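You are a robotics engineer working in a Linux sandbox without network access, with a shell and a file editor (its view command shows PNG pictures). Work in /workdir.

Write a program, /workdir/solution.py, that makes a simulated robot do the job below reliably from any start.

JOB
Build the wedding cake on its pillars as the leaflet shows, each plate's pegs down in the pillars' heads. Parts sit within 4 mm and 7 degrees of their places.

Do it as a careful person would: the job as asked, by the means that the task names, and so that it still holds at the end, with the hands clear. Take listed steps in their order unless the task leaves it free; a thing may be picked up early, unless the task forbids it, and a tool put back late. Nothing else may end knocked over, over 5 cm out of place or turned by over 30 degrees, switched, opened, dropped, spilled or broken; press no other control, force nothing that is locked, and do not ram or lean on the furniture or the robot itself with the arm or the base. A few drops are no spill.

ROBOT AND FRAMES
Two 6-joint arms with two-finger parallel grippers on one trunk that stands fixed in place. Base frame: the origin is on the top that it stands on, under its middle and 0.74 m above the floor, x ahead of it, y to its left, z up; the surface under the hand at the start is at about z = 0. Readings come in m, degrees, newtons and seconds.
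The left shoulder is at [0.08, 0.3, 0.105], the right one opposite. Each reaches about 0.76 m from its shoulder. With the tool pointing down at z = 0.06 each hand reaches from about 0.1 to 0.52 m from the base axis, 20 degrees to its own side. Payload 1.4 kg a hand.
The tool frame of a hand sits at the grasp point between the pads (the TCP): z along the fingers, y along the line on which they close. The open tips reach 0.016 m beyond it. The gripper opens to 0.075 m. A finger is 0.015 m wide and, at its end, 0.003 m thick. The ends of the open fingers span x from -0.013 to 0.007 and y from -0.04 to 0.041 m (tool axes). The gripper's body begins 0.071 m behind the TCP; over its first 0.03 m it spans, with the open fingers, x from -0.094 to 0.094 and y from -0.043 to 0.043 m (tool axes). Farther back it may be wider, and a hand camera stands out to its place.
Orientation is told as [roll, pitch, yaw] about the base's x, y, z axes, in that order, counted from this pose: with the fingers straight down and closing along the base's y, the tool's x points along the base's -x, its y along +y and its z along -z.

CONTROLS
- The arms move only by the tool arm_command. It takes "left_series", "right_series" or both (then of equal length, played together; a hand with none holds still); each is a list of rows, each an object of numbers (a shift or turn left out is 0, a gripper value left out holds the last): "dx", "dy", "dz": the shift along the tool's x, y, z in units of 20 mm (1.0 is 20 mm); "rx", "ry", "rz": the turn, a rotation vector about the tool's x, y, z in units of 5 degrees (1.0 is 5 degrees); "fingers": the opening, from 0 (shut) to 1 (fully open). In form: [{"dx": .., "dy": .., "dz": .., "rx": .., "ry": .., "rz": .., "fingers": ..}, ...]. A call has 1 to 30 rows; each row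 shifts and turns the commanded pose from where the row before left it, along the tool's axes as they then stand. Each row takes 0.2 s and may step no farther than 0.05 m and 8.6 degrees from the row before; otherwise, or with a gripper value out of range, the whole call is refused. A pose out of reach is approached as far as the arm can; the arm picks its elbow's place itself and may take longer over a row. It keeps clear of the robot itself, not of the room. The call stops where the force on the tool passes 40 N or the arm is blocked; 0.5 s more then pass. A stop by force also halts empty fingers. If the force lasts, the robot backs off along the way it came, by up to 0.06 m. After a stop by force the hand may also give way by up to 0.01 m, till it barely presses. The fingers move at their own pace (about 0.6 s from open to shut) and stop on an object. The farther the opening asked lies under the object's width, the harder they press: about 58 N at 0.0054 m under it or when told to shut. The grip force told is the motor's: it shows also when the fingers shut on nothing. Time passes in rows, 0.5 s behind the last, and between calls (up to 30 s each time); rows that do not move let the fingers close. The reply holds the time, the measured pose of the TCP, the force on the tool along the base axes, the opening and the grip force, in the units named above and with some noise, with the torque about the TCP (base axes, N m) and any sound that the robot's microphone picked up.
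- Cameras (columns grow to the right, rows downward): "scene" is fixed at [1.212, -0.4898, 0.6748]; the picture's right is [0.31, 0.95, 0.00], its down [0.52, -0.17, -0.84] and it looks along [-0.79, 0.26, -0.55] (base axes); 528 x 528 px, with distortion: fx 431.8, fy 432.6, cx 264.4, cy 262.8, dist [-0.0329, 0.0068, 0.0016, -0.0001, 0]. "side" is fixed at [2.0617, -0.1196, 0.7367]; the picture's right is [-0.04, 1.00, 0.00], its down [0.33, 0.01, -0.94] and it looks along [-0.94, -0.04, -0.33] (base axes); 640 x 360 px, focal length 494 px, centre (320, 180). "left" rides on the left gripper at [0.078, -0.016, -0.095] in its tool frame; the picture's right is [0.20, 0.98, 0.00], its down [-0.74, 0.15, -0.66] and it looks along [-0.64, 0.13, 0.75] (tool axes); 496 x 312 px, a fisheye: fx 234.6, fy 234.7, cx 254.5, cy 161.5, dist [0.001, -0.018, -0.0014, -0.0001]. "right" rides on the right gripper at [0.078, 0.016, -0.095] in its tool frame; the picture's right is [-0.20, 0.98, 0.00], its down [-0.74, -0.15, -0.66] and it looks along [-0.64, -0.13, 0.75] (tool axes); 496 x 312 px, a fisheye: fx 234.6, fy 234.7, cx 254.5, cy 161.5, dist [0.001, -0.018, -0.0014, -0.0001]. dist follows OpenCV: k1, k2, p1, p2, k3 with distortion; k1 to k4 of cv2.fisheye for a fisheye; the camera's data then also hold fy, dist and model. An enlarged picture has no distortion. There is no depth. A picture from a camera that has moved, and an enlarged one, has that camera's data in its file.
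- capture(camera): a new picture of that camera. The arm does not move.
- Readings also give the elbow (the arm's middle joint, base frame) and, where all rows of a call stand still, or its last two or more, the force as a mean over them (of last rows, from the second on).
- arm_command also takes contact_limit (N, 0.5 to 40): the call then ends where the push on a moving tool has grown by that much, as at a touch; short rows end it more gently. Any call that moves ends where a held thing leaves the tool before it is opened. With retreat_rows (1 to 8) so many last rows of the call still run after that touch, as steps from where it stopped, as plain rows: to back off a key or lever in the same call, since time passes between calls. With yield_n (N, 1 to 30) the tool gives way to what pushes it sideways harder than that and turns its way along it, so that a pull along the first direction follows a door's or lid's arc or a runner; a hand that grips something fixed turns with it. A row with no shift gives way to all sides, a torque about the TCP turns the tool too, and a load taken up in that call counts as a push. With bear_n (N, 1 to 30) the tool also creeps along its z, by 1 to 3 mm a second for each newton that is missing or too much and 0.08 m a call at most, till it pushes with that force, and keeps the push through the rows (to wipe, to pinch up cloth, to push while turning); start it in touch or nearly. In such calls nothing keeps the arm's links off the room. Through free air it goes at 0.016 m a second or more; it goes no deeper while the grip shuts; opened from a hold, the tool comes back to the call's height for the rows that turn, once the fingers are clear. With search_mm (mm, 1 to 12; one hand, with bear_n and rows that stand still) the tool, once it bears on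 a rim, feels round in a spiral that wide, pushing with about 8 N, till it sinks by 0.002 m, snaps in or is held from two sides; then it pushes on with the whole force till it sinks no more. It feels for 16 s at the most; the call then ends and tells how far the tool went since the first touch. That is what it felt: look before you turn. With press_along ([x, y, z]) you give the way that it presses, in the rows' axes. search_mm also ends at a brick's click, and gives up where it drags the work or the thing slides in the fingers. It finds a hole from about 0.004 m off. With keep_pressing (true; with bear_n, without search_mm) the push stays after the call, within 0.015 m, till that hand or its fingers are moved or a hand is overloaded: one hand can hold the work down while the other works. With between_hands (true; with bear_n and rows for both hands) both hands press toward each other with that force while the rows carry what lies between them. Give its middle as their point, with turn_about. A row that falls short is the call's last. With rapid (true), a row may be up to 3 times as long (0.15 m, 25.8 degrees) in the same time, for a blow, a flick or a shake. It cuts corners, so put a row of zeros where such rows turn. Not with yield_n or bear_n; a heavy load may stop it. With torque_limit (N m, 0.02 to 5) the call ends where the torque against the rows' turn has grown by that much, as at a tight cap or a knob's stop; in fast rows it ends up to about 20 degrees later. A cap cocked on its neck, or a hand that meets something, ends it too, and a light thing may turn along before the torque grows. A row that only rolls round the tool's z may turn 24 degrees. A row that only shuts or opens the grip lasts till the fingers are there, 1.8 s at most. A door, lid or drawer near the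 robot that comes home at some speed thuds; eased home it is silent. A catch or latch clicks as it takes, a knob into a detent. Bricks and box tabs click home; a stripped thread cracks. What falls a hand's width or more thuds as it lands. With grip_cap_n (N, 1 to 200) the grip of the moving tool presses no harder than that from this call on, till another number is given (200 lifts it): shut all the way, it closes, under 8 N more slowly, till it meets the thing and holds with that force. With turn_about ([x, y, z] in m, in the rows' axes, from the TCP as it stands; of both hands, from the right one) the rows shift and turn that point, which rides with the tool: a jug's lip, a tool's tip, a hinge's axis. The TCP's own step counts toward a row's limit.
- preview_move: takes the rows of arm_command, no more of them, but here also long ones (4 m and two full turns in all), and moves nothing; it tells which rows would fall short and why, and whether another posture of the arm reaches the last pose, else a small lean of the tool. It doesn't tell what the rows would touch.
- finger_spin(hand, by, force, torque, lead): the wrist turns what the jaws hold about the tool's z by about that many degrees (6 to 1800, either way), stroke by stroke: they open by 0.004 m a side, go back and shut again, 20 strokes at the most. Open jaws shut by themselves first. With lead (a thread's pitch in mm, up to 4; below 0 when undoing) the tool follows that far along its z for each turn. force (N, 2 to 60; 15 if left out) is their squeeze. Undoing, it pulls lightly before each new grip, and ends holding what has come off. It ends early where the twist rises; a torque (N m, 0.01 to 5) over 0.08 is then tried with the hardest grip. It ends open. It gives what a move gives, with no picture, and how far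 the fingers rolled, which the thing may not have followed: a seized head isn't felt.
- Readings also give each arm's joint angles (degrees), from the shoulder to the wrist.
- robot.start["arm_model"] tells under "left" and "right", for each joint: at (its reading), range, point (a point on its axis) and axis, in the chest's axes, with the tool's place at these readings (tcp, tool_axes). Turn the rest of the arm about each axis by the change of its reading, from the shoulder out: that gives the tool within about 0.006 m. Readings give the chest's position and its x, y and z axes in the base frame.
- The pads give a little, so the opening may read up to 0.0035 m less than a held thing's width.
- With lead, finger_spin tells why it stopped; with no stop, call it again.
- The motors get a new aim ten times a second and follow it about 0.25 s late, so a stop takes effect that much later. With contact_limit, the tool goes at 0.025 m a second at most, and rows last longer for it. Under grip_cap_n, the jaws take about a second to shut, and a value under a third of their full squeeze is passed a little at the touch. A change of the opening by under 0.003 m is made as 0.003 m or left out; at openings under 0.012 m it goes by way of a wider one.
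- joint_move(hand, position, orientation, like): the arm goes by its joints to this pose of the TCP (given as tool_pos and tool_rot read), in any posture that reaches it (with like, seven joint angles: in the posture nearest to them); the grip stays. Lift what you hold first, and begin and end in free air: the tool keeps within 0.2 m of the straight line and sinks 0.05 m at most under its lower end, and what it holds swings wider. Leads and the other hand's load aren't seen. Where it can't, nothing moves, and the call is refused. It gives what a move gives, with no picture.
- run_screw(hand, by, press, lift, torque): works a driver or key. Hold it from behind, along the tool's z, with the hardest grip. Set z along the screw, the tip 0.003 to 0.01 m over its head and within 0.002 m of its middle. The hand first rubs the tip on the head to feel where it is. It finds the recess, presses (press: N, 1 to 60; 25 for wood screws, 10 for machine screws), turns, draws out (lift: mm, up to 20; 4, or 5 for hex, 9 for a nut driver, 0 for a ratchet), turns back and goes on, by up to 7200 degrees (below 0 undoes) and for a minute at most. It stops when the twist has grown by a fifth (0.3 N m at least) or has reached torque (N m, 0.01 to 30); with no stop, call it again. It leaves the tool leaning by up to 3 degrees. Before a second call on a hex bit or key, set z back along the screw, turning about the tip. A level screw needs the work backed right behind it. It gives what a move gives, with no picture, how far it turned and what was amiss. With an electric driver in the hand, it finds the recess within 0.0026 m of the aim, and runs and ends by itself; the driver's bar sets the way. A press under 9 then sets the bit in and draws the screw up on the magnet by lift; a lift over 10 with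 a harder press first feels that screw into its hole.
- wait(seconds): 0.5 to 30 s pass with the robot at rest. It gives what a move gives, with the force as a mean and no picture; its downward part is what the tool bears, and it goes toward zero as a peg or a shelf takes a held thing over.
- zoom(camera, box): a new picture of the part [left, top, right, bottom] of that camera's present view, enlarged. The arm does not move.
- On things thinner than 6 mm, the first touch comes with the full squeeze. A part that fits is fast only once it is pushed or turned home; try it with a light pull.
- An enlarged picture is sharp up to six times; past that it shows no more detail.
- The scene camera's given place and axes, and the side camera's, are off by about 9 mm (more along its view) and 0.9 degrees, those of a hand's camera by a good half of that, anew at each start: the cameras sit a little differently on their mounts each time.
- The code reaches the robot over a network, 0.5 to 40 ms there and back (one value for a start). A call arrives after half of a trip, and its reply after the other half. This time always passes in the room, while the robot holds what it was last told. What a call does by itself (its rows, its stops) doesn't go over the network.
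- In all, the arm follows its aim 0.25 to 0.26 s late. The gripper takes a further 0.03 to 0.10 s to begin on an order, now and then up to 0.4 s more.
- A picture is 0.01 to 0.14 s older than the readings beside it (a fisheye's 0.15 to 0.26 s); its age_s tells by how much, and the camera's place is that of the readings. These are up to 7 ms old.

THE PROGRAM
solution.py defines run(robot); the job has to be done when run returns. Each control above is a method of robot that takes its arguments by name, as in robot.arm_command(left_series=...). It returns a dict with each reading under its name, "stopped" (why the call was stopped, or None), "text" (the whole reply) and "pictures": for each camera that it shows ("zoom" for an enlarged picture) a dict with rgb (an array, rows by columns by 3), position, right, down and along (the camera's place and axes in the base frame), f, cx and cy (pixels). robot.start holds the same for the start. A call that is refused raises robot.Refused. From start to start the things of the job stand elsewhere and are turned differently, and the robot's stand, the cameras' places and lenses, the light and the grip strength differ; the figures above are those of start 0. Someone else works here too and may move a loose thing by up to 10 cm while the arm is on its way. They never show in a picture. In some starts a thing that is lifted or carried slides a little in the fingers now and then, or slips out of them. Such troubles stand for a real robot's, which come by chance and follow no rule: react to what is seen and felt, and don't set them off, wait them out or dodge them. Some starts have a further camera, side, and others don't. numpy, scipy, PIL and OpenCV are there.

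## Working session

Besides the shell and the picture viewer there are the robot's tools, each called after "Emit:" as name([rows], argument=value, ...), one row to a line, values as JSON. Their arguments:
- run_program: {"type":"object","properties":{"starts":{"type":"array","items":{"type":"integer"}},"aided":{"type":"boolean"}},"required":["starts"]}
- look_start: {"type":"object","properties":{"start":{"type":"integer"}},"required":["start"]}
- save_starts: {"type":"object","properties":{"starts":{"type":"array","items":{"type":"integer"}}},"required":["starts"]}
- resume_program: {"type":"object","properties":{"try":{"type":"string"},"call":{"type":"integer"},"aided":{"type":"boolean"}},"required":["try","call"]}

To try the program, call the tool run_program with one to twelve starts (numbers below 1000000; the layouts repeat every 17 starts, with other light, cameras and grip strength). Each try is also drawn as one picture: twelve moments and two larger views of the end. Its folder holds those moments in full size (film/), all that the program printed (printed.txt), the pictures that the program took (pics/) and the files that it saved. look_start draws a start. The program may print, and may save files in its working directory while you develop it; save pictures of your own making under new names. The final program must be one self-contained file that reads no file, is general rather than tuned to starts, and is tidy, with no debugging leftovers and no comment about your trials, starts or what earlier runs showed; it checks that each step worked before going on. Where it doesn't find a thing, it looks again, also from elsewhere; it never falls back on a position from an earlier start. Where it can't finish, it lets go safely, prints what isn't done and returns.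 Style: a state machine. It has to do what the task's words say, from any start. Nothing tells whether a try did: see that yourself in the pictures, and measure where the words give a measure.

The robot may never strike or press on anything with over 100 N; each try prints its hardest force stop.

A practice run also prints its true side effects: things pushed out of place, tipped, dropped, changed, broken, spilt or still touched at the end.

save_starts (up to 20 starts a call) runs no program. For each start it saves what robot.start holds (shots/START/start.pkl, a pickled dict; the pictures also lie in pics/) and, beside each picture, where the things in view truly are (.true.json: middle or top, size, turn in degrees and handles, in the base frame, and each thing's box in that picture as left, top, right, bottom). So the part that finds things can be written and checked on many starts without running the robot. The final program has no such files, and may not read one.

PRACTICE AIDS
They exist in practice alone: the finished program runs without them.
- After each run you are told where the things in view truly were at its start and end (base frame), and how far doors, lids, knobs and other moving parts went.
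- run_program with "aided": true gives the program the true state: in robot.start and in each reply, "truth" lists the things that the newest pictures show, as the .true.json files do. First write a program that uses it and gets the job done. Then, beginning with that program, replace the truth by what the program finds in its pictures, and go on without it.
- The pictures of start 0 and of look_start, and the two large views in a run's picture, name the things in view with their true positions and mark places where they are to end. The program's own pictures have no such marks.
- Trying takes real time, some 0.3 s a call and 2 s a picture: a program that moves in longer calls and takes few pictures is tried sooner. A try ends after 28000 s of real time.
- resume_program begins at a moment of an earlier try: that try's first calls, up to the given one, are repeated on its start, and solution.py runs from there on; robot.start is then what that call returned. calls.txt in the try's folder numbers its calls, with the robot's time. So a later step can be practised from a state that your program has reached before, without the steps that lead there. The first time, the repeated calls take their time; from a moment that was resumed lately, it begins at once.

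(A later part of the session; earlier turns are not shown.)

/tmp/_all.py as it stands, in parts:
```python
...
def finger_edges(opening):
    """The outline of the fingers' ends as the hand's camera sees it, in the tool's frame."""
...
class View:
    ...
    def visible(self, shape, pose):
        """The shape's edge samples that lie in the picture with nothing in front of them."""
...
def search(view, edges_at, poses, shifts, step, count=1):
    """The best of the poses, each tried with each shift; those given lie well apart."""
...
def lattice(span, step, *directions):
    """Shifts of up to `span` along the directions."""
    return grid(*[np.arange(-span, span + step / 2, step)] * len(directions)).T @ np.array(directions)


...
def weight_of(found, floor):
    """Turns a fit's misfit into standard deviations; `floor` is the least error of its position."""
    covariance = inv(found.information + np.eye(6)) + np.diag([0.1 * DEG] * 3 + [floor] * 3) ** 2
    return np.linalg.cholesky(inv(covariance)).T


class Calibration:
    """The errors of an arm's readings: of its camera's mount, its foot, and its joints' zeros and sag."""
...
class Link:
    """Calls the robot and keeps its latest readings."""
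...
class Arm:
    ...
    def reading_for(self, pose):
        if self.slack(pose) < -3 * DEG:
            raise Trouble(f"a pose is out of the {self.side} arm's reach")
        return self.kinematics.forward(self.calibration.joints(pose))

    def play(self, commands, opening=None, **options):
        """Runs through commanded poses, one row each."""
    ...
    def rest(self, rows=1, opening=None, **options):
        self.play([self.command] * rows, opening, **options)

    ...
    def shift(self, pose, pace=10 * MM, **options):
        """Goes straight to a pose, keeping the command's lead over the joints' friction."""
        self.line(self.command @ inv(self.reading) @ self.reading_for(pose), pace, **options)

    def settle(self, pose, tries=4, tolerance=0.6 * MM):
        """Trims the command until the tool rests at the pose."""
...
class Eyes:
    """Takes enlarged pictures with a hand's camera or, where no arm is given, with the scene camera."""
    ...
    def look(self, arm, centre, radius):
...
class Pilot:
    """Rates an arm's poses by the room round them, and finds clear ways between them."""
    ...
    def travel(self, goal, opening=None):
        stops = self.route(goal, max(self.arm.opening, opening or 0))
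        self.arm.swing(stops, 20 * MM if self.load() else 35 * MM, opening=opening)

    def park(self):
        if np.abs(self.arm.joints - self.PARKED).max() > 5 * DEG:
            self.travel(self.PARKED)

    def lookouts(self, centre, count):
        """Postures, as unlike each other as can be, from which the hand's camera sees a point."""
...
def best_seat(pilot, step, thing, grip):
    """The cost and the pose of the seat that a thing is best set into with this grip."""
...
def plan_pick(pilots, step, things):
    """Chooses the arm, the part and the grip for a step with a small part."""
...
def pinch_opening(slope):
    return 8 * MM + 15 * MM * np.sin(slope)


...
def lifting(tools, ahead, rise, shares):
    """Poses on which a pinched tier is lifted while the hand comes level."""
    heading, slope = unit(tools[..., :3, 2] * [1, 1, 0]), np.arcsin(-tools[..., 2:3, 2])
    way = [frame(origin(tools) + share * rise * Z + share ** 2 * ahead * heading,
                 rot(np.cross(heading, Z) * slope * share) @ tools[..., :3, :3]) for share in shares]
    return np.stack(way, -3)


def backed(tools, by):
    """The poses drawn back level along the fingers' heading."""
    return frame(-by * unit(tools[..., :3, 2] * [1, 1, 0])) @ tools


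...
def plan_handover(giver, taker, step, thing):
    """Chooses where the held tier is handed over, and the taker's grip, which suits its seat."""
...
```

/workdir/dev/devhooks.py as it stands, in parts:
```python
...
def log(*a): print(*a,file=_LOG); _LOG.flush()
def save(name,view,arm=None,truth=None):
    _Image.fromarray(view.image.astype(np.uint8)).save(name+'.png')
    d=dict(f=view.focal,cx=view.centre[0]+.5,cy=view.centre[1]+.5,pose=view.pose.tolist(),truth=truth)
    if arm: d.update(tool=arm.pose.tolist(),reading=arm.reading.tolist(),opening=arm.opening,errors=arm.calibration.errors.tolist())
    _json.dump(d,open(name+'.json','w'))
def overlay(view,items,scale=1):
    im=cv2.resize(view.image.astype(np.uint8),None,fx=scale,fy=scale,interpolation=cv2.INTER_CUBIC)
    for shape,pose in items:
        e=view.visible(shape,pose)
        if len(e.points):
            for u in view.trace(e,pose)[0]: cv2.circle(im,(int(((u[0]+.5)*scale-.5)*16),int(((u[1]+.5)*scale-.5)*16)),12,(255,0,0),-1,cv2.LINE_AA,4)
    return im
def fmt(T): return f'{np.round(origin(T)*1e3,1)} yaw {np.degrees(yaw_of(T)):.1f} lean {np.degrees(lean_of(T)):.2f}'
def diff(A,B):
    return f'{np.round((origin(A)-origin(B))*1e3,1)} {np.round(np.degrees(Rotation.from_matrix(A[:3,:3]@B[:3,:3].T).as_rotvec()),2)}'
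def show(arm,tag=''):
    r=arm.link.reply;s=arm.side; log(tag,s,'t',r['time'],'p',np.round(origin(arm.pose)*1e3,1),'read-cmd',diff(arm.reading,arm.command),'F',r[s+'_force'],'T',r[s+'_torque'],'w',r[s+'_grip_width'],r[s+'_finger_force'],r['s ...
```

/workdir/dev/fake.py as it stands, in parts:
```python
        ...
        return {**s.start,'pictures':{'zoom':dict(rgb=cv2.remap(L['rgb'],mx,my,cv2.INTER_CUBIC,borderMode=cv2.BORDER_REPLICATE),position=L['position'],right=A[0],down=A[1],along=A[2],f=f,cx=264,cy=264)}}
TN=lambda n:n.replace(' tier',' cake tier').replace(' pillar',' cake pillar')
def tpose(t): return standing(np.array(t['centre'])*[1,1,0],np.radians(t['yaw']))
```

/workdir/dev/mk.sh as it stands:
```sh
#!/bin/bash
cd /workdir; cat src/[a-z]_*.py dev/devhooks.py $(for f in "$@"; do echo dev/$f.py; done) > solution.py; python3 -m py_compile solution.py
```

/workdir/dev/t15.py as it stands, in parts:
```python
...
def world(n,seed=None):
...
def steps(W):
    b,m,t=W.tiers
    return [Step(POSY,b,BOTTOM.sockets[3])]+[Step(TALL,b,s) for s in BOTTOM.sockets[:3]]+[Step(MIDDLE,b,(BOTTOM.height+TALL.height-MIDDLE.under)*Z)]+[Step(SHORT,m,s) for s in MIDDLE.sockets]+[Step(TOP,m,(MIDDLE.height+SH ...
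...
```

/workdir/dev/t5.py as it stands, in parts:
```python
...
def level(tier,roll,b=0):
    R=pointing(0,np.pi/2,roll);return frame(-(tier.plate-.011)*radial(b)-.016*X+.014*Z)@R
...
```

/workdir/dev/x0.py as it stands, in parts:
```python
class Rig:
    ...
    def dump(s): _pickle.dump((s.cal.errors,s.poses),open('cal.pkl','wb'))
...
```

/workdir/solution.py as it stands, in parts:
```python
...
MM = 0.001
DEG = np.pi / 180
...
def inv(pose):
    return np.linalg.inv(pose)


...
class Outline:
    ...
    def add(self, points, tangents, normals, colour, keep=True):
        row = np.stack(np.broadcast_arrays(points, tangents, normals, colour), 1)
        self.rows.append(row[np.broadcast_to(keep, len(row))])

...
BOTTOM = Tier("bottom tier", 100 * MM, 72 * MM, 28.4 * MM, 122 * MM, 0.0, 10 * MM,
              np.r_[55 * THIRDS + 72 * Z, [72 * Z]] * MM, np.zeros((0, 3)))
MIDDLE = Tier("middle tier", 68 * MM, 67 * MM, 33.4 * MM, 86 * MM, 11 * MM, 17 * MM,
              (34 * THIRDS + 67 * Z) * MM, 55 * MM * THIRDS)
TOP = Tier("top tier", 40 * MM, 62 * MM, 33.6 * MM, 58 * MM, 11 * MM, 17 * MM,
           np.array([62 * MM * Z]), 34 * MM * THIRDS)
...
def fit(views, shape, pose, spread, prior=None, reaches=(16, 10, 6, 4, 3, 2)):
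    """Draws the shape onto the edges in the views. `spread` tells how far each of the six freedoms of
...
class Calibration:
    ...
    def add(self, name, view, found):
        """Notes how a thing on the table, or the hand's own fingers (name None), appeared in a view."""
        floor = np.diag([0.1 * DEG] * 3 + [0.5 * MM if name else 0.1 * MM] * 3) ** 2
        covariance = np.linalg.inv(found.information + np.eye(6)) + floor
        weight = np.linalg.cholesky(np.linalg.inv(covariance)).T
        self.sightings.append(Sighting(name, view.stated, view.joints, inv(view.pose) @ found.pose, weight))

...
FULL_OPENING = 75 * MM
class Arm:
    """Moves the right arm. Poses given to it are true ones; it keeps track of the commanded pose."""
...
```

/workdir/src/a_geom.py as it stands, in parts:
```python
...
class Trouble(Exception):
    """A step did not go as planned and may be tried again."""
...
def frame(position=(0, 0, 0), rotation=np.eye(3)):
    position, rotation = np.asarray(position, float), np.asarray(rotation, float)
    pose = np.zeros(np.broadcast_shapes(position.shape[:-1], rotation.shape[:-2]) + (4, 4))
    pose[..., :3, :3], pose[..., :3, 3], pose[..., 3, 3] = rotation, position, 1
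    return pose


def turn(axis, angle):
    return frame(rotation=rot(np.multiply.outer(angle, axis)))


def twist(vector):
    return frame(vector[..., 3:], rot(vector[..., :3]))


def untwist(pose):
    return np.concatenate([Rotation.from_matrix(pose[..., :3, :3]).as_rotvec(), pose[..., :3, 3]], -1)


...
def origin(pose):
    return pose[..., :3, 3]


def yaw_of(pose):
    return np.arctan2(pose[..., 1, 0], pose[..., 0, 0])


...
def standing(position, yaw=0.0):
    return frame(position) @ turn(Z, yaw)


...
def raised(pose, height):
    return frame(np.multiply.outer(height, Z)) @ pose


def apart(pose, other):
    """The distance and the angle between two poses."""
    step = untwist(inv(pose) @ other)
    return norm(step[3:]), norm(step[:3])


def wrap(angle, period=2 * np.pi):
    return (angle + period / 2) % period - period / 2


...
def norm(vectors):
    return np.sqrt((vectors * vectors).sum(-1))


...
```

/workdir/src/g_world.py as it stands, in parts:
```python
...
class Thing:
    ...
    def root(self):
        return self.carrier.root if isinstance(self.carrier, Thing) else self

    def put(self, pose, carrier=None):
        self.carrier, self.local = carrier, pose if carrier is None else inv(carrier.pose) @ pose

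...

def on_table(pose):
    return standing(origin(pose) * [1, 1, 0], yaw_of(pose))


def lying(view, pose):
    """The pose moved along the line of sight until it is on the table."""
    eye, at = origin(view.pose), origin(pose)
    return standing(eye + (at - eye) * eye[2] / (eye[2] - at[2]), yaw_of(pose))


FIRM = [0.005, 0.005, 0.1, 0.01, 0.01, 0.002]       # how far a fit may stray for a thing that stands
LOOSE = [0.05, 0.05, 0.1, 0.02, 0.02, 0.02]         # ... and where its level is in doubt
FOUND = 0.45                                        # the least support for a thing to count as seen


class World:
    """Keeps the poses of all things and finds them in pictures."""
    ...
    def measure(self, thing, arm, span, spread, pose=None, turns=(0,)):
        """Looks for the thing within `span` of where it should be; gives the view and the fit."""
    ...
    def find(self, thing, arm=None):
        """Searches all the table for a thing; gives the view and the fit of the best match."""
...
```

```bash
cd /workdir; python3 - <<'EOF'
s=open('src/g_world.py').read()
s=s.replace('''def on_table(pose):
    return standing(origin(pose) * [1, 1, 0], yaw_of(pose))


''','')
s=s.replace('''FOUND = 0.45                                        # the least support for a thing to count as seen
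''','''

def sure(found):
    return found.support > 0.45 and found.count > 12
''')
s+='''
    def measure_held(self, thing, arm):
        """Looks for a thing in the arm's fingers, where it may have slid or swung."""
        view, shape, tool = self.view(thing, arm, thing.middle, thing.kind.reach + 10 * MM), self.shape(thing), arm.pose
        found = fit([view], shape, thing.pose, LOOSE)
        if found.support < 0.6:
            poses = tool @ turn(Y, np.arange(-24, 25, 4) * DEG) @ inv(tool) @ thing.pose
            start = search(view, lambda at: view.visible(shape, at), poses,
                           lattice(15 * MM, 1.5 * MM, tool[:3, 0], tool[:3, 2]), 1.5 * MM)[0]
            found = max(found, fit([view], shape, start, LOOSE), key=lambda each: each.support)
        return view, found

    def level_scene_camera(self, sightings):
        """Corrects the scene camera's pose so that the tiers seen by it stand flat on the table."""
        stated = self.eyes.scene
        seen = inv(stated) @ np.array([found.pose for found in sightings])
        weights = np.array([weight_of(found, 0.5 * MM) for found in sightings])

        def misfits(values):
            x, y, yaw = values[6:].reshape(3, -1)
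            misses = untwist(inv(stated @ twist(values[:6]) @ seen) @ standing(np.c_[x, y, 0 * x], yaw))
            return np.r_[(weights @ misses[..., None]).ravel(), values[:6] / np.repeat([0.015, 0.012], 3)]

        start = np.r_[np.zeros(6), origin(stated @ seen)[:, :2].T.ravel(), yaw_of(stated @ seen)]
        self.eyes.scene = stated @ twist(least_squares(misfits, start, loss="soft_l1", x_scale=0.01).x[:6])
        return self.eyes.scene @ seen
'''
open('src/g_world.py','w').write(s)
EOF
cat > src/j_job.py <<'EOF'


# ---------------------------------------------------------------- the job

class State(enum.Enum):
    BEGIN, SURVEY, CALIBRATE, CHOOSE, PICK, PINCH, HAND_OVER, SEAT, CHECK, INSPECT, RECOVER, GIVE_UP, END = range(13)


class Job:
    """The state machine. Each state is the method of its name, which returns the next state."""

    PATIENCE = 5        # troubles in one step before the job is given up

    def __init__(self, robot):
        link = Link(robot)
        self.arms = [Arm(link, "right"), Arm(link, "left")]
        self.eyes = Eyes(link, self.arms)
        self.world = World(self.eyes)
        self.pilots = [Pilot(self.world, *self.arms), Pilot(self.world, *self.arms[::-1])]
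        bottom, middle, top = self.world.tiers
        self.steps = [Step(POSY, bottom, BOTTOM.sockets[3]),
                      *[Step(TALL, bottom, socket) for socket in BOTTOM.sockets[:3]],
                      Step(MIDDLE, bottom, (BOTTOM.height + TALL.height - MIDDLE.depth) * Z),
                      *[Step(SHORT, middle, socket) for socket in MIDDLE.sockets],
                      Step(TOP, middle, (MIDDLE.height + SHORT.height - TOP.depth) * Z),
                      Step(HEART, top, TOP.sockets[0])]
        self.done = []              # the thing that each finished step has set
        self.calibrated = []
        self.pilot = self.thing = None
        self.troubles = 0

    @property
    def step(self):
        return self.steps[len(self.done)]

    def run(self):
        state = State.BEGIN
        while state is not State.END:
            try:
                state = getattr(self, state.name.lower())()
            except Trouble as trouble:
                print(f"Trouble in {state.name}: {trouble}.")
                self.troubles += 1
                state = State.RECOVER if self.troubles <= self.PATIENCE else State.GIVE_UP

    # ---- finding everything

    def begin(self):
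        """Lifts both hands out of the view and levels the scene camera on the tiers."""
        for pilot in self.pilots:
            if origin(pilot.arm.pose)[2] < 0.16:
                pilot.arm.shift(raised(pilot.arm.pose, 60 * MM) @ turn(Y, -10 * DEG), 20 * MM)
            pilot.park()
        sightings = [self.world.find(tier)[1] for tier in self.world.tiers]
        sightings = {tier: found for tier, found in zip(self.world.tiers, sightings) if sure(found)}
        if not sightings:
            raise Trouble("the scene camera shows no tier")
        for tier, pose in zip(sightings, self.world.level_scene_camera(list(sightings.values()))):
            tier.put(standing(origin(pose) * [1, 1, 0], yaw_of(pose)))
        return State.SURVEY

    def locate(self, thing):
        """Finds a thing on the table anew; tells whether it is where it was."""
        before = thing.local
        if before is not None:
            view, found = self.world.measure(thing, None, 6 * MM, FIRM)
        if before is None or not sure(found):
            view, found = self.world.find(thing)
        if not sure(found):
            raise Trouble(f"the {thing.kind.name} is not to be seen")
        pose = lying(view, found.pose)
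        if before is not None:
            pose = standing(origin(pose), yaw_of(before) + wrap(yaw_of(pose) - yaw_of(before), thing.kind.symmetry))
        thing.put(pose)
        return before is not None and apart(before, pose)[0] < 2 * MM and apart(before, pose)[1] < 1 * DEG

    def survey(self):
        for pilot in self.pilots:
            pilot.park()
        for thing in self.world.things:
            if thing.carrier is None:
                self.locate(thing)
        return State.CALIBRATE if len(self.calibrated) < len(self.pilots) else State.CHOOSE

    def calibrate(self):
        """Looks at the bottom tier and at the fingers from many postures of one arm."""
        pilot, bottom = self.pilots[len(self.calibrated)], self.world.tiers[0]
        arm, tier_views, finger_views = pilot.arm, 0, 0
        arm.calibration = Calibration(arm.kinematics)
        for q in pilot.lookouts(bottom.middle + 25 * MM * Z, 8):
            pilot.travel(q, FULL_OPENING)
            arm.rest()
            view, found = self.world.measure(bottom, arm, (25 if tier_views else 50) * MM, [0.1] * 3 + [0.02] * 3)
            if sure(found):
                arm.calibration.add(view, found, bottom.pose)
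                tier_views += 1
            if finger_views < 3:
                view = self.eyes.look(arm, origin(arm.pose), 55 * MM)
                view.solids = []
                found = fit([view], finger_edges(arm.opening), arm.pose, [0.01] * 3 + [0.004] * 3, (24, 16, 10, 6, 3, 2))
                if found.support > 0.6:
                    arm.calibration.add(view, found)
                    finger_views += 1
        pilot.park()
        if not self.locate(bottom):
            raise Trouble("the bottom tier was moved during the calibration")
        if tier_views < 6 or not finger_views:
            raise Trouble(f"the {arm.side} hand's camera showed too little for a calibration")
        self.calibrated.append(pilot)
        return State.SURVEY

    def choose(self):
        if len(self.done) == len(self.steps):
            return State.INSPECT
        return State.PINCH if isinstance(self.step.kind, Tier) else State.PICK

    def sight(self, thing, arm, span=10 * MM):
        """Takes over a standing thing's pose as the hand's camera sees it."""
        found = self.world.measure(thing, arm, span, [0.01, 0.01, 0.1, 0.01, 0.01, 0.005])[1]
        if not sure(found):
            raise Trouble(f"the {thing.kind.name} is not where it was")
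        thing.put(found.pose, thing.carrier)

    def sight_held(self, thing, arm):
        found = self.world.measure_held(thing, arm)[1]
        if not sure(found):
            raise Trouble(f"the {thing.kind.name} is not to be seen in the fingers")
        thing.put(found.pose, arm)

    # ---- taking a thing up

    def grasp(self, arm, thing, width, force):
        arm.rest(6, opening=0, grip_cap_n=force)
        if not -4.5 * MM < arm.opening - width < 3 * MM:
            raise Trouble(f"the fingers did not close on the {thing.kind.name}")
        thing.put(thing.pose, arm)

    def pick(self):
        """Draws a small part out of its block."""
        free = [part for part in self.world.parts if part.kind is self.step.kind and part not in self.done]
        _, self.pilot, self.thing, grip = plan_pick(self.pilots, self.step, free)
        arm, part, hold = self.pilot.arm, self.thing, self.step.kind.hold
        self.pilot.go(raised(part.pose @ grip, 70 * MM), hold.width + SPARE_OPENING)
        arm.settle(raised(part.pose @ grip, 70 * MM), tries=1)
        arm.rest()
        self.sight(part.carrier, arm)
        tool = part.pose @ grip
        self.approach(arm, raised(tool, np.array([35, 12, 0]) * MM))
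        self.grasp(arm, part, hold.width, hold.force)
        arm.shift(raised(tool, 30 * MM), 6 * MM)
        arm.shift(raised(tool, 70 * MM))
        arm.rest()
        self.sight_held(part, arm)
        return State.SEAT

    @staticmethod
    def approach(arm, poses):
        """Goes through the poses, trimming at each, and comes to rest at the last."""
        for pose in poses:
            arm.shift(pose, 8 * MM)
            arm.settle(pose, tries=1)
        arm.settle(poses[-1], tries=2)

    def pinch(self):
        """Pinches a tier's plate on the table and lifts it level."""
        self.pilot, self.thing = self.pilots[0], next(t for t in self.world.tiers if t.kind is self.step.kind)
        arm, tier = self.pilot.arm, self.thing
        grip, ahead, rise = plan_pinch(self.pilot, tier)
        slope = np.arcsin(-grip[2, 2])
        self.pilot.go(raised(backed(tier.pose @ grip, 22 * MM), 90 * MM), pinch_opening(slope))
        self.approach(arm, [raised(backed(tier.pose @ grip, 22 * MM), 30 * MM)])
        arm.rest()
        before = tier.pose
        self.sight(tier, arm)
        tool = frame(origin(tier.pose) - origin(before)) @ before @ grip
        self.approach(arm, [raised(backed(tool, 22 * MM), 6 * MM), backed(tool, 20 * MM), backed(tool, 8 * MM), tool])
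        arm.rest(3, opening=0, grip_cap_n=200)
        if not 2.5 * MM < arm.opening < 12 * MM:
            raise Trouble(f"the fingers did not close on the {tier.kind.name}'s plate")
        way = lifting(tool, ahead, rise, np.linspace(0, 1, 25)[1:])
        tier.carrier, tier.local = arm, inv(way[-1]) @ frame(origin(way[-1]) - origin(tool)) @ tier.pose
        arm.play([arm.reading_for(pose) for pose in way])
        arm.rest()
        self.sight_lifted(tier, arm)
        return State.HAND_OVER

    def sight_lifted(self, tier, arm):
        """Finds how a tier has come to lie in the fingers, and from its pegs how it is turned."""
        tool = arm.pose
        centre = origin(tier.pose) - tool[:3, 1] * ((origin(tier.pose) - origin(tool)) @ tool[:3, 1])
        upright = frame(centre) @ frame(rotation=tier.pose[:3, :3]) @ frame(-(tier.kind.under + tier.kind.deck) / 2 * Z)
        view, found = self.world.measure(tier, arm, 15 * MM, LOOSE, upright)
        if not sure(found):
            raise Trouble(f"the {tier.kind.name} is not to be seen in the fingers")
        turns = np.arange(-60, 60, 2) * DEG if tier.kind is TOP else np.arange(-10, 11, 2) * DEG
        start = search(view, lambda at: view.visible(tier.kind.marks, at), found.pose @ turn(Z, turns), np.zeros((1, 3)), 1 * MM)[0]
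        tier.put(fit([view], tier.kind.edges, start, LOOSE).pose, arm)

    def hand_over(self):
        """Passes the tier to the other arm, which can hold it level above the cake."""
        giver, tier = self.pilot, self.thing
        taker = next(pilot for pilot in self.pilots if pilot is not giver)
        place, grip = plan_handover(giver, taker, self.step, tier)
        giver.go(place @ inv(tier.local))
        giver.arm.rest()
        self.sight_held(tier, giver.arm)
        taker.go(tier.pose @ grip @ frame(-55 * MM * Z), RIM_OPENING)
        for back in (55 * MM, 24 * MM):
            self.approach(taker.arm, [tier.pose @ grip @ frame(-back * Z)])
            taker.arm.rest()
            self.sight(tier, taker.arm)
        self.approach(taker.arm, tier.pose @ grip @ frame(np.outer([-10 * MM, 0], Z)))
        self.grasp(taker.arm, tier, tier.kind.deck - tier.kind.under, 200)
        self.pilot = taker
        giver.arm.rest(3, opening=RIM_OPENING)
        giver.arm.shift(giver.arm.pose @ frame(-50 * MM * Z))
        giver.park()
        return State.SEAT

    # ---- setting a thing down

    def seat(self):
        """Carries the thing over its seat, lines it up under the hand's camera and lets it down."""
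        arm, thing, step = self.pilot.arm, self.thing, self.step
        cost, seat = best_seat(self.pilot, step, thing, inv(thing.local))
        if not np.isfinite(cost):
            raise Trouble(f"the {thing.kind.name}'s seat cannot be reached")

        def tool(height):
            return step.carrier.pose @ raised(seat, height) @ inv(thing.local)

        self.pilot.go(tool(thing.kind.depth + 40 * MM))
        for gap in (25 * MM, 5 * MM, 5 * MM, 5 * MM):
            self.approach(arm, [tool(thing.kind.depth + gap)])
            arm.rest()
            self.sight(step.carrier, arm)
            self.sight_held(thing, arm)
            if not thing.kind.symmetry:
                seat = seat @ turn(Z, yaw_of(inv(step.carrier.pose @ seat) @ thing.pose))
            off, askew = apart(step.carrier.pose @ raised(seat, thing.kind.depth + 5 * MM), thing.pose)
            if off < 1.5 * MM and askew < 1.5 * DEG:
                break
        self.approach(arm, [tool(thing.kind.depth * share + 1 * MM) for share in (0.8, 0.4, 0)])
        thing.put(step.carrier.pose @ seat, step.carrier)
        if isinstance(thing.kind, Tier):
            arm.rest(3, opening=RIM_OPENING)
            arm.shift(arm.pose @ frame(-50 * MM * Z))
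        else:
            arm.rest(3, opening=thing.kind.hold.width + SPARE_OPENING)
            arm.shift(raised(arm.pose, 60 * MM))
        return State.CHECK

    def check(self):
        """Makes sure with the hand's camera that the thing sits in its place."""
        arm, thing = self.pilot.arm, self.thing
        arm.rest()
        self.sight(thing.carrier, arm)
        found = self.world.measure(thing, arm, 4 * MM, [0.03, 0.03, 0.05, 0.003, 0.003, 0.003])[1]
        off, askew = apart(found.pose, thing.pose)
        if not sure(found) or off > 3 * MM or askew > 5 * DEG:
            raise Trouble(f"the {thing.kind.name} does not sit in its place")
        if isinstance(thing.kind, Tier):
            thing.put(found.pose, thing.carrier)
        self.done.append(thing)
        self.troubles = 0
        return State.SURVEY

    def inspect(self):
        print("The cake is built.")
        return State.END

    def recover(self):
        return State.GIVE_UP

    def give_up(self):
        print("Not done: " + ", ".join(step.kind.name for step in self.steps[len(self.done):]))
        return State.END


def run(robot):
    Job(robot).run()
EOF
cat > dev/trace.py <<'EOF'

_N=[0];_ST=[''];_J=[None];_TR={}
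def _tname(k): return k.name.replace(' tier',' cake tier').replace(' pillar',' cake pillar')
def _wrap(cls,name,after):
    f=getattr(cls,name)
    def g(*a,**k):
        r=f(*a,**k);after(r,*a,**k);return r
    setattr(cls,name,g)
def _pic(tag,view,shape,pose):
    _N[0]+=1;n=f'{_N[0]:03d}_{_ST[0]}_{tag}'.replace(' ','_');_Image.fromarray(overlay(view,[(shape,pose)])).save(n+'.jpg',quality=85)
    if KEEP: _pickle.dump((view.image.astype(np.uint8),view.focal,view.centre,view.pose,[(type(s).__name__,tuple(s)) for s in view.solids],pose),open(n+'.pkl','wb'))
    return n
KEEP=True
def _truth(thing,pose):
    c=[t for t in _J[0].eyes.link.reply.get('truth',[]) if t['name']==_tname(thing.kind)]
    if not c: return ''
    m=origin(pose@frame(thing.kind.middle));t=min(c,key=lambda t:norm(np.array(t['centre'])-m))
    return f"TRUE {np.round((m-t['centre'])*1e3)} yaw {t['yaw']} tilt {t['tilt']}"
def _measured(r,w,thing,arm,*a,**k):
    v,F=r;n=_pic(thing.kind.name+'_'+(arm.side if arm else 'scene'),v,w.shape(thing),F.pose)
    log('  ',n,f's={F.support:.2f} n={F.count}',fmt(F.pose),'' if thing.root.local is None else 'd '+diff(F.pose,thing.pose),_truth(thing,F.pose),('inhand %s'%np.round(origin(inv(arm.pose)@F.pose)*1e3,1)) if arm and thing.carrier is arm else '')
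_wrap(World,'measure',_measured);_wrap(World,'measure_held',_measured)
def _added(r,c,view,found,target=None):
    if target is None: log('    fingers',_pic('fingers',view,finger_edges(.075),found.pose),round(found.support,2),np.round(c.errors[:6]*1e3,1))
_wrap(Calibration,'add',_added)
_play=Arm.play
def _p(s,commands,opening=None,**o):
    try: _play(s,commands,opening,**o)
    finally:
        if VERBOSE or s.link.reply['stopped'] or 'sound' in s.link.reply['text'] or 'heard' in s.link.reply['text']: show(s,f'      play{len(commands)} {"" if opening is None else round(opening*1e3)}')
        if s.link.reply['stopped'] or 'thud' in s.link.reply['text']: log(s.link.reply['text'])
VERBOSE=True
Arm.play=_p
def _state(name):
    f=getattr(Job,name)
    def g(s):
        _J[0]=s;_ST[0]=name;t0=_time.process_time();log('==',name,len(s.done),'t',s.eyes.link.reply['time'],'cpu',round(t0))
        try: return f(s)
        except Trouble as e: log('!! TROUBLE',name,e);raise
    setattr(Job,name,g)
for _s in State:
    if _s is not State.END: _state(_s.name.lower())
_wrap(Pilot,'route',lambda r,p,*a:log('    route',p.arm.side,len(r),np.degrees(r[-1]).round()))
_pp=plan_pinch
def plan_pinch(*a):
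    r=_pp(*a);log('    PINCH slope',np.degrees(np.arcsin(-r[0][2,2])).round(),'up',r[0][2,1].round(1),r[1:]);return r
EOF
dev/mk.sh trace
```

```text
(no output)
```

Emit:
run_program(starts=[13], aided=true)

```text
start 13: the program crashed; ended at 7 s after 5 calls; force stops 0; side effects: none; picture: runs/011_start13/film.png
truly, at the start (base frame, m): bottom cake tier middle [0.382, -0.122, 0.036], turned 134.0 degrees; middle cake tier middle [0.58, -0.257, 0.034], turned 139.0 degrees; top cake tier middle [0.426, -0.36, 0.031], turned 136.0 degrees; tall cake pillar middle [0.29, 0.031, 0.048], turned -40.0 degrees; tall cake pillar middle [0.244, 0.069, 0.048], turned -40.0 degrees; tall cake pillar middle [0.198, 0.108, 0.048], turned -40.0 degrees; short cake pillar middle [0.328, 0.077, 0.04], turned -40.0 degrees; short cake pillar middle [0.282, 0.115, 0.04], turned -40.0 degrees; short cake pillar middle [0.236, 0.154, 0.04], turned -40.0 degrees; rose posy middle [0.178, -0.05, 0.04], turned -78.0 degrees; heart topper middle [0.159, 0.038, 0.048], turned 102.0 degrees; pillar block middle [0.263, 0.092, 0.016], turned 140.0 degrees; leaflet middle [0.386, -0.644, 0.133], turned 151.0 degrees; trimmings block middle [0.169, -0.006, 0.016], turned 102.0 degrees
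truly, at the end (base frame, m): bottom cake tier middle [0.382, -0.122, 0.036], turned 134.0 degrees; middle cake tier middle [0.58, -0.257, 0.034], turned 139.0 degrees; top cake tier middle [0.426, -0.36, 0.031], turned 136.0 degrees; tall cake pillar middle [0.29, 0.031, 0.048], turned -40.0 degrees; tall cake pillar middle [0.244, 0.069, 0.048], turned -40.0 degrees; tall cake pillar middle [0.198, 0.108, 0.048], turned -40.0 degrees; short cake pillar middle [0.328, 0.077, 0.04], turned -40.0 degrees; short cake pillar middle [0.282, 0.115, 0.04], turned -40.0 degrees; short cake pillar middle [0.236, 0.154, 0.04], turned -40.0 degrees; rose posy middle [0.178, -0.05, 0.04], turned -78.0 degrees; heart topper middle [0.159, 0.038, 0.048], turned 102.0 degrees
Traceback (most recent call last):
  File "solution.py", line 1549, in run
    Job(robot).run()
    ~~~~~~~~~~~~~~^^
  File "solution.py", line 1308, in run
    state = getattr(self, state.name.lower())()
  File "solution.py", line 1612, in g
    try: return f(s)
                ~^^^
  File "solution.py", line 1322, in begin
    sightings = [self.world.find(tier)[1] for tier in self.world.tiers]
                 ~~~~~~~~~~~~~~~^^^^^^
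  File "solution.py", line 987, in find
    view = self.view(thing, arm, np.array([0.4, -0.2, 0.05]), 0.4 + kind.reach)
  File "solution.py", line 971, in view
    view = self.eyes.look(arm, centre, radius)
  File "solution.py", line 878, in look
    view.arms += [solid.grown(0.7 * MM) for solid in other.hand_solids()] if other is arm else other.solids()
                                                                                               ~~~~~~~~~~~~^^
  File "solution.py", line 775, in solids
    return self.hand_solids() + [Balls(*self.calibration.spheres(self.joints))]
           ~~~~~~~~~~~~~~~~^^
  File "solution.py", line 771, in hand_solids
    pose = self.pose
           ^^^^^^^^^
  File "solution.py", line 764, in pose
    return self.calibration.tool(self.joints)
                                 ^^^^^^^^^^^
  File "solution.py", line 760, in joints
    return self.kinematics.inverse(self.reading)
                                   ^^^^^^^^^^^^
  File "solution.py", line 755, in reading
    angles = Rotation.from_euler("xyz", self.link.reply[self.side + "_tool_rot"], degrees=True)
                                        ~~~~~~~~~~~~~~~^^^^^^^^^^^^^^^^^^^^^^^^^
KeyError: 'right_tool_rot'
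```

```bash
cd /workdir && wc -l src/*.py dev/*.py && cat dev/mk.sh && cat src/a_geom.py src/b_kin.py
```

```text
   112 src/a_geom.py
   163 src/b_kin.py
    96 src/c_shapes.py
   163 src/c_things.py
   126 src/d_vision.py
   175 src/e_arm.py
    45 src/f_eyes.py
   145 src/g_world.py
   111 src/h_pilot.py
   132 src/i_plans.py
   281 src/j_job.py
   136 dev/base0.py
    25 dev/devhooks.py
     9 dev/dl.py
    23 dev/e1.py
    30 dev/e2.py
    41 dev/e3.py
    15 dev/e4.py
    15 dev/e5.py
    42 dev/e6.py
    38 dev/e7.py
    14 dev/fake.py
   101 dev/fit0.py
    63 dev/fitparts.py
    17 dev/g1.py
    27 dev/g2.py
    16 dev/g3.py
    36 dev/g4.py
    24 dev/k1.py
    16 dev/k2.py
    10 dev/k3.py
    28 dev/lib.py
    28 dev/shapefit.py
    19 dev/t1.py
    11 dev/t10.py
    14 dev/t11.py
    11 dev/t12.py
     9 dev/t13.py
    19 dev/t14.py
    42 dev/t15.py
    42 dev/t2.py
    13 dev/t3.py
    27 dev/t4.py
    25 dev/t5.py
    20 dev/t6.py
    46 dev/trace.py
    65 dev/x0.py
  2666 total
#!/bin/bash
cd /workdir; cat src/[a-z]_*.py dev/devhooks.py $(for f in "$@"; do echo dev/$f.py; done) > solution.py; python3 -m py_compile solution.py
"""Builds the tiered wedding cake that the leaflet shows.

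Things are located by matching the edges of their shapes in enlarged pictures, and the readings of
both arms are calibrated on the bottom tier. Small parts are set into their sockets under the hand's
camera. A tier is pinched by the rim of its plate and handed to the other arm, which can hold it
level over the pillars. Poses are 4x4 matrices; lengths are in metres and angles in radians.
"""
import enum
import itertools
from collections import namedtuple

import cv2
import numpy as np
from scipy.ndimage import gaussian_filter1d
from scipy.optimize import least_squares
from scipy.sparse.csgraph import dijkstra
from scipy.spatial.distance import cdist
from scipy.spatial.transform import Rotation

MM = 0.001
DEG = np.pi / 180
X, Y, Z = np.eye(3)


class Trouble(Exception):
    """A step did not go as planned and may be tried again."""


# ---------------------------------------------------------------- poses

def rot(vector):
    return Rotation.from_rotvec(np.reshape(vector, (-1, 3))).as_matrix().reshape(np.shape(vector) + (3,))


def frame(position=(0, 0, 0), rotation=np.eye(3)):
    position, rotation = np.asarray(position, float), np.asarray(rotation, float)
    pose = np.zeros(np.broadcast_shapes(position.shape[:-1], rotation.shape[:-2]) + (4, 4))
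    pose[..., :3, :3], pose[..., :3, 3], pose[..., 3, 3] = rotation, position, 1
    return pose


def turn(axis, angle):
    return frame(rotation=rot(np.multiply.outer(angle, axis)))


def twist(vector):
    return frame(vector[..., 3:], rot(vector[..., :3]))


def untwist(pose):
    return np.concatenate([Rotation.from_matrix(pose[..., :3, :3]).as_rotvec(), pose[..., :3, 3]], -1)


def inv(pose):
    return np.linalg.inv(pose)


def apply(pose, points):
    return points @ np.swapaxes(pose[..., :3, :3], -1, -2) + pose[..., None, :3, 3]


def origin(pose):
    return pose[..., :3, 3]


def yaw_of(pose):
    return np.arctan2(pose[..., 1, 0], pose[..., 0, 0])


def lean_of(pose):
    return np.arccos(np.clip(pose[2, 2], -1, 1))


def standing(position, yaw=0.0):
    return frame(position) @ turn(Z, yaw)


def pointing(azimuth, tilt, roll=0.0):
    """Tool orientation with the fingers `tilt` off straight down, towards `azimuth`."""
    return turn(Z, azimuth) @ turn(Y, np.pi - tilt) @ turn(Z, roll)


def raised(pose, height):
    return frame(np.multiply.outer(height, Z)) @ pose


def apart(pose, other):
    """The distance and the angle between two poses."""
    step = untwist(inv(pose) @ other)
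    return norm(step[3:]), norm(step[:3])


def wrap(angle, period=2 * np.pi):
    return (angle + period / 2) % period - period / 2


def radial(angles):
    return np.stack([np.cos(angles), np.sin(angles), np.zeros_like(angles)], -1)


def norm(vectors):
    return np.sqrt((vectors * vectors).sum(-1))


def unit(vectors):
    return vectors / (norm(vectors)[..., None] + 1e-12)


def grid(*axes):
    """All combinations of the values, one array for each axis."""
    return np.array(list(itertools.product(*axes)), float).T


# ---------------------------------------------------------------- solids

class Solid(namedtuple("Solid", "pose half round")):
    """A box, or a cylinder along z, about the origin of its pose."""

    def moved(self, pose):
        return self._replace(pose=pose @ self.pose)

    def grown(self, by):
        return self._replace(half=self.half + by)

    def local(self, points):
        return (points - origin(self.pose)) @ self.pose[:3, :3]

    def distance(self, points):
        local = self.local(points)
        beyond = np.abs(local) - self.half
        side = norm(local[..., :2]) - self.half[0] if self.round else outside(beyond[..., 0], beyond[..., 1])
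        return outside(side, beyond[..., 2])

    def hides(self, points, eye):
        start = self.local(points)
        ray = self.local(eye) - start + 1e-9
        near, far = np.sort([(-self.half - start) / ray, (self.half - start) / ray], 0)
        if self.round:
            a, b = (ray[:, :2] ** 2).sum(1), (start[:, :2] * ray[:, :2]).sum(1)
            root = np.sqrt(np.maximum(b * b - a * ((start[:, :2] ** 2).sum(1) - self.half[0] ** 2), 0))
            near[:, 0], far[:, 0] = (-b - root) / a, (-b + root) / a
        return np.maximum(near.max(1), 0) < np.minimum(far.min(1), 1)

    def rims(self):
        """Points round both ends."""
        ring = radial(np.arange(16) * np.pi / 8)
        return apply(self.pose, np.r_[ring - Z, ring + Z] * self.half)


def post(radius, low, high, at=0 * Z):
    return Solid(frame(at + (low + high) / 2 * Z), np.array([radius, radius, (high - low) / 2]), True)


def slab(corner, opposite):
    return Solid(frame(np.add(corner, opposite) / 2), np.abs(np.subtract(corner, opposite)) / 2, False)


def outside(a, b):
    return np.hypot(np.maximum(a, 0), np.maximum(b, 0)) + np.minimum(np.maximum(a, b), 0)


class Balls(namedtuple("Balls", "centres radii")):
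    def distance(self, points):
        return (cdist(points.reshape(-1, 3), self.centres) - self.radii).min(1).reshape(points.shape[:-1])

    def hides(self, points, eye):
        ray = unit(points - eye)
        along = np.minimum(ray @ (self.centres - eye).T, norm(points - eye)[:, None])
        return (norm(eye + along[..., None] * ray[:, None] - self.centres) < self.radii).any(1)


def clearance(points, radii, solids):
    """The least gap between each set of spheres and the solids."""
    return np.min([(solid.distance(points) - radii).min(-1) for solid in solids], 0)


# ---------------------------------------------------------------- the arms' geometry

FINGER = np.array([  # along the tool's z: the far edge in x and the thickness; the near edge is straight
    [16, -6, 3], [8, -12, 4.5], [-2, -20, 6], [-12, -28, 8], [-21, -35, 12], [-30, -42, 16], [-45, -60, 22],
    [-58, -95, 24], [-71, -95, 24]]) * MM
FINGER_EDGE = 7 * MM
FULL_OPENING = 75 * MM
RAIL = slab(np.array([-95, -43, -92]) * MM, np.array([7, 43, -71]) * MM)


def finger_points(opening):
    return np.array([[x, side * (opening / 2 + y), z] for side in (-1, 1) for z, far, thick in FINGER
                     for x in np.linspace(far, FINGER_EDGE, 2 + int(-far / 0.03)) for y in (0, thick)])


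def finger_solids(opening):
    return [slab([far, side * opening / 2, front], [FINGER_EDGE, side * (opening / 2 + thick), back])
            for side in (-1, 1) for front, (back, far, thick) in zip(FINGER[:, 0], FINGER[1:])]


class Kinematics:
    """Closed-form kinematics of an arm: a turret, three pitch joints, wrist yaw and roll."""

    ELBOW_BACK = -55 * DEG      # the wall is behind the robot

    def __init__(self, model, chest):
        joints = [0, 1, 3, 4, 5, 6]
        point, axis = np.array(model["point"])[joints] + chest, np.array(model["axis"])[joints]
        self.handed = np.sign(axis[0, 2])
        signs = np.r_[self.handed, np.ones(5)]
        at = np.radians(model["at"])[joints] * signs
        self.limits = np.sort(np.radians(model["range"])[joints] * signs[:, None], 1)
        self.limits[1, 0] = self.ELBOW_BACK
        self.foot = point[0] * [1, 1, 0]
        wrist = point[5] + axis[5] * ((point[4] - point[5]) @ axis[5])
        chain = np.array([point[1], point[2], point[3], wrist]) - self.foot
        plane = np.c_[chain @ radial(at[0]), chain[:, 2]]
        links = np.diff(plane, axis=0)
        self.shoulder, self.lengths = plane[0], norm(links)
        self.bends = np.arctan2(*links.T) - np.cumsum(at[1:4])
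        self.hand = np.array(model["tool_axes"]) @ (np.array(model["tcp"]) + chest - wrist)
        rail = [[x, y, z, 0] for x in np.linspace(-95, 7, 6) for y in (-43, 0, 43) for z in (-71, -92)]
        motor = [[-44, 0, z, 31] for z in (-105, -130, -155, -180)] + [[-85, 0, -102, 18]]
        camera = [[86, 18, -106, 22]] + [[x, x / 6, -122, 7] for x in (0, 20, 40, 60)]
        self.hand_spheres = np.array(rail + motor + camera) * [1, self.handed, 1, 1] * MM

    def joints(self, q):
        """Shoulder, elbow, forearm's end and wrist centre, and the frame that the hand rolls in."""
        q = np.asarray(q)
        pitch = np.cumsum(q[..., 1:4], -1)
        links = self.lengths[:, None] * np.stack([np.sin(pitch + self.bends), np.cos(pitch + self.bends)], -1)
        plane = self.shoulder + np.concatenate([0 * links[..., :1, :], np.cumsum(links, -2)], -2)
        points = self.foot + plane[..., :1] * radial(q[..., :1]) + plane[..., 1:] * Z
        wrist = standing(points[..., 3, :], q[..., 0]) @ turn(Y, pitch[..., 2]) @ turn(X, q[..., 4] - np.pi / 2)
        return points, wrist

    def forward(self, q):
        return self.joints(q)[1] @ turn(Z, np.asarray(q)[..., 5]) @ frame(self.hand)

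    def inverse(self, pose):
        """Joint angles for the poses; NaN where the arm is too short."""
        wrist = origin(pose @ frame(-self.hand)) - self.foot
        turret = np.arctan2(wrist[..., 1], wrist[..., 0])
        m = turn(Z, -turret) @ pose
        pitch = np.arctan2(m[..., 0, 2], m[..., 2, 2]) % (2 * np.pi)
        upper, fore, last = self.lengths
        out = norm(wrist[..., :2]) - self.shoulder[0] - last * np.sin(pitch + self.bends[2])
        up = wrist[..., 2] - self.shoulder[1] - last * np.cos(pitch + self.bends[2])
        with np.errstate(invalid="ignore"):
            fold = np.arccos((out ** 2 + up ** 2 - upper ** 2 - fore ** 2) / (2 * upper * fore))
        lift = np.arctan2(out, up) - np.arctan2(fore * np.sin(fold), upper + fore * np.cos(fold))
        q2 = lift - self.bends[0]
        q3 = lift + fold - self.bends[1] - q2
        return np.stack([turret, q2, q3, wrap(pitch - q2 - q3), np.arccos(np.clip(m[..., 1, 2], -1, 1)),
                         np.arctan2(m[..., 1, 0], m[..., 1, 1])], -1)

    def slack(self, q):
        """The angle left to the nearest joint limit; below zero where the pose is out of reach."""
        return np.nan_to_num(np.minimum(q - self.limits[:, 0], self.limits[:, 1] - q).min(-1), nan=-1)

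    def gravity(self, q):
        """Torques of the arm's own weight at its joints (N m), from rough masses."""
        points, wrist = self.joints(q)
        masses = [(1, 1.4, points[..., :2, :].mean(-2)), (2, 1.0, points[..., 1:3, :].mean(-2)),
                  (3, 0.8, points[..., 3, :]), (5, 0.9, points[..., 3, :] + 0.06 * wrist[..., :3, 2])]
        pivots = [self.foot] + [points[..., k, :] for k in (0, 1, 2, 3, 3)]
        axes = [Z] + [radial(q[..., 0] + np.pi / 2)] * 3 + [wrist[..., :3, 0], wrist[..., :3, 2]]
        return np.stack([sum((axes[j] * np.cross(at - pivots[j], -9.81 * mass * Z)).sum(-1)
                             for last, mass, at in masses if j <= last) for j in range(6)], -1)

    def spheres(self, q):
        """Centres and radii for the links and for the hand without its fingers."""
        points, wrist = self.joints(q)
        shares = np.linspace(0.6, 1, 3)[:, None], np.linspace(0.2, 1, 6)[:, None]
        links = [points[..., None, k, :] * (1 - share) + points[..., None, k + 1, :] * share
                 for k, share in enumerate(shares)]
        motor = apply(wrist, np.array([[-0.065, 0, 0], [-0.065, 0, -0.035]]))
        hand = apply(self.forward(q), self.hand_spheres[:, :3])
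        return np.concatenate([*links, motor, hand], -2), np.r_[[0.04] * 11, self.hand_spheres[:, 3]]
```

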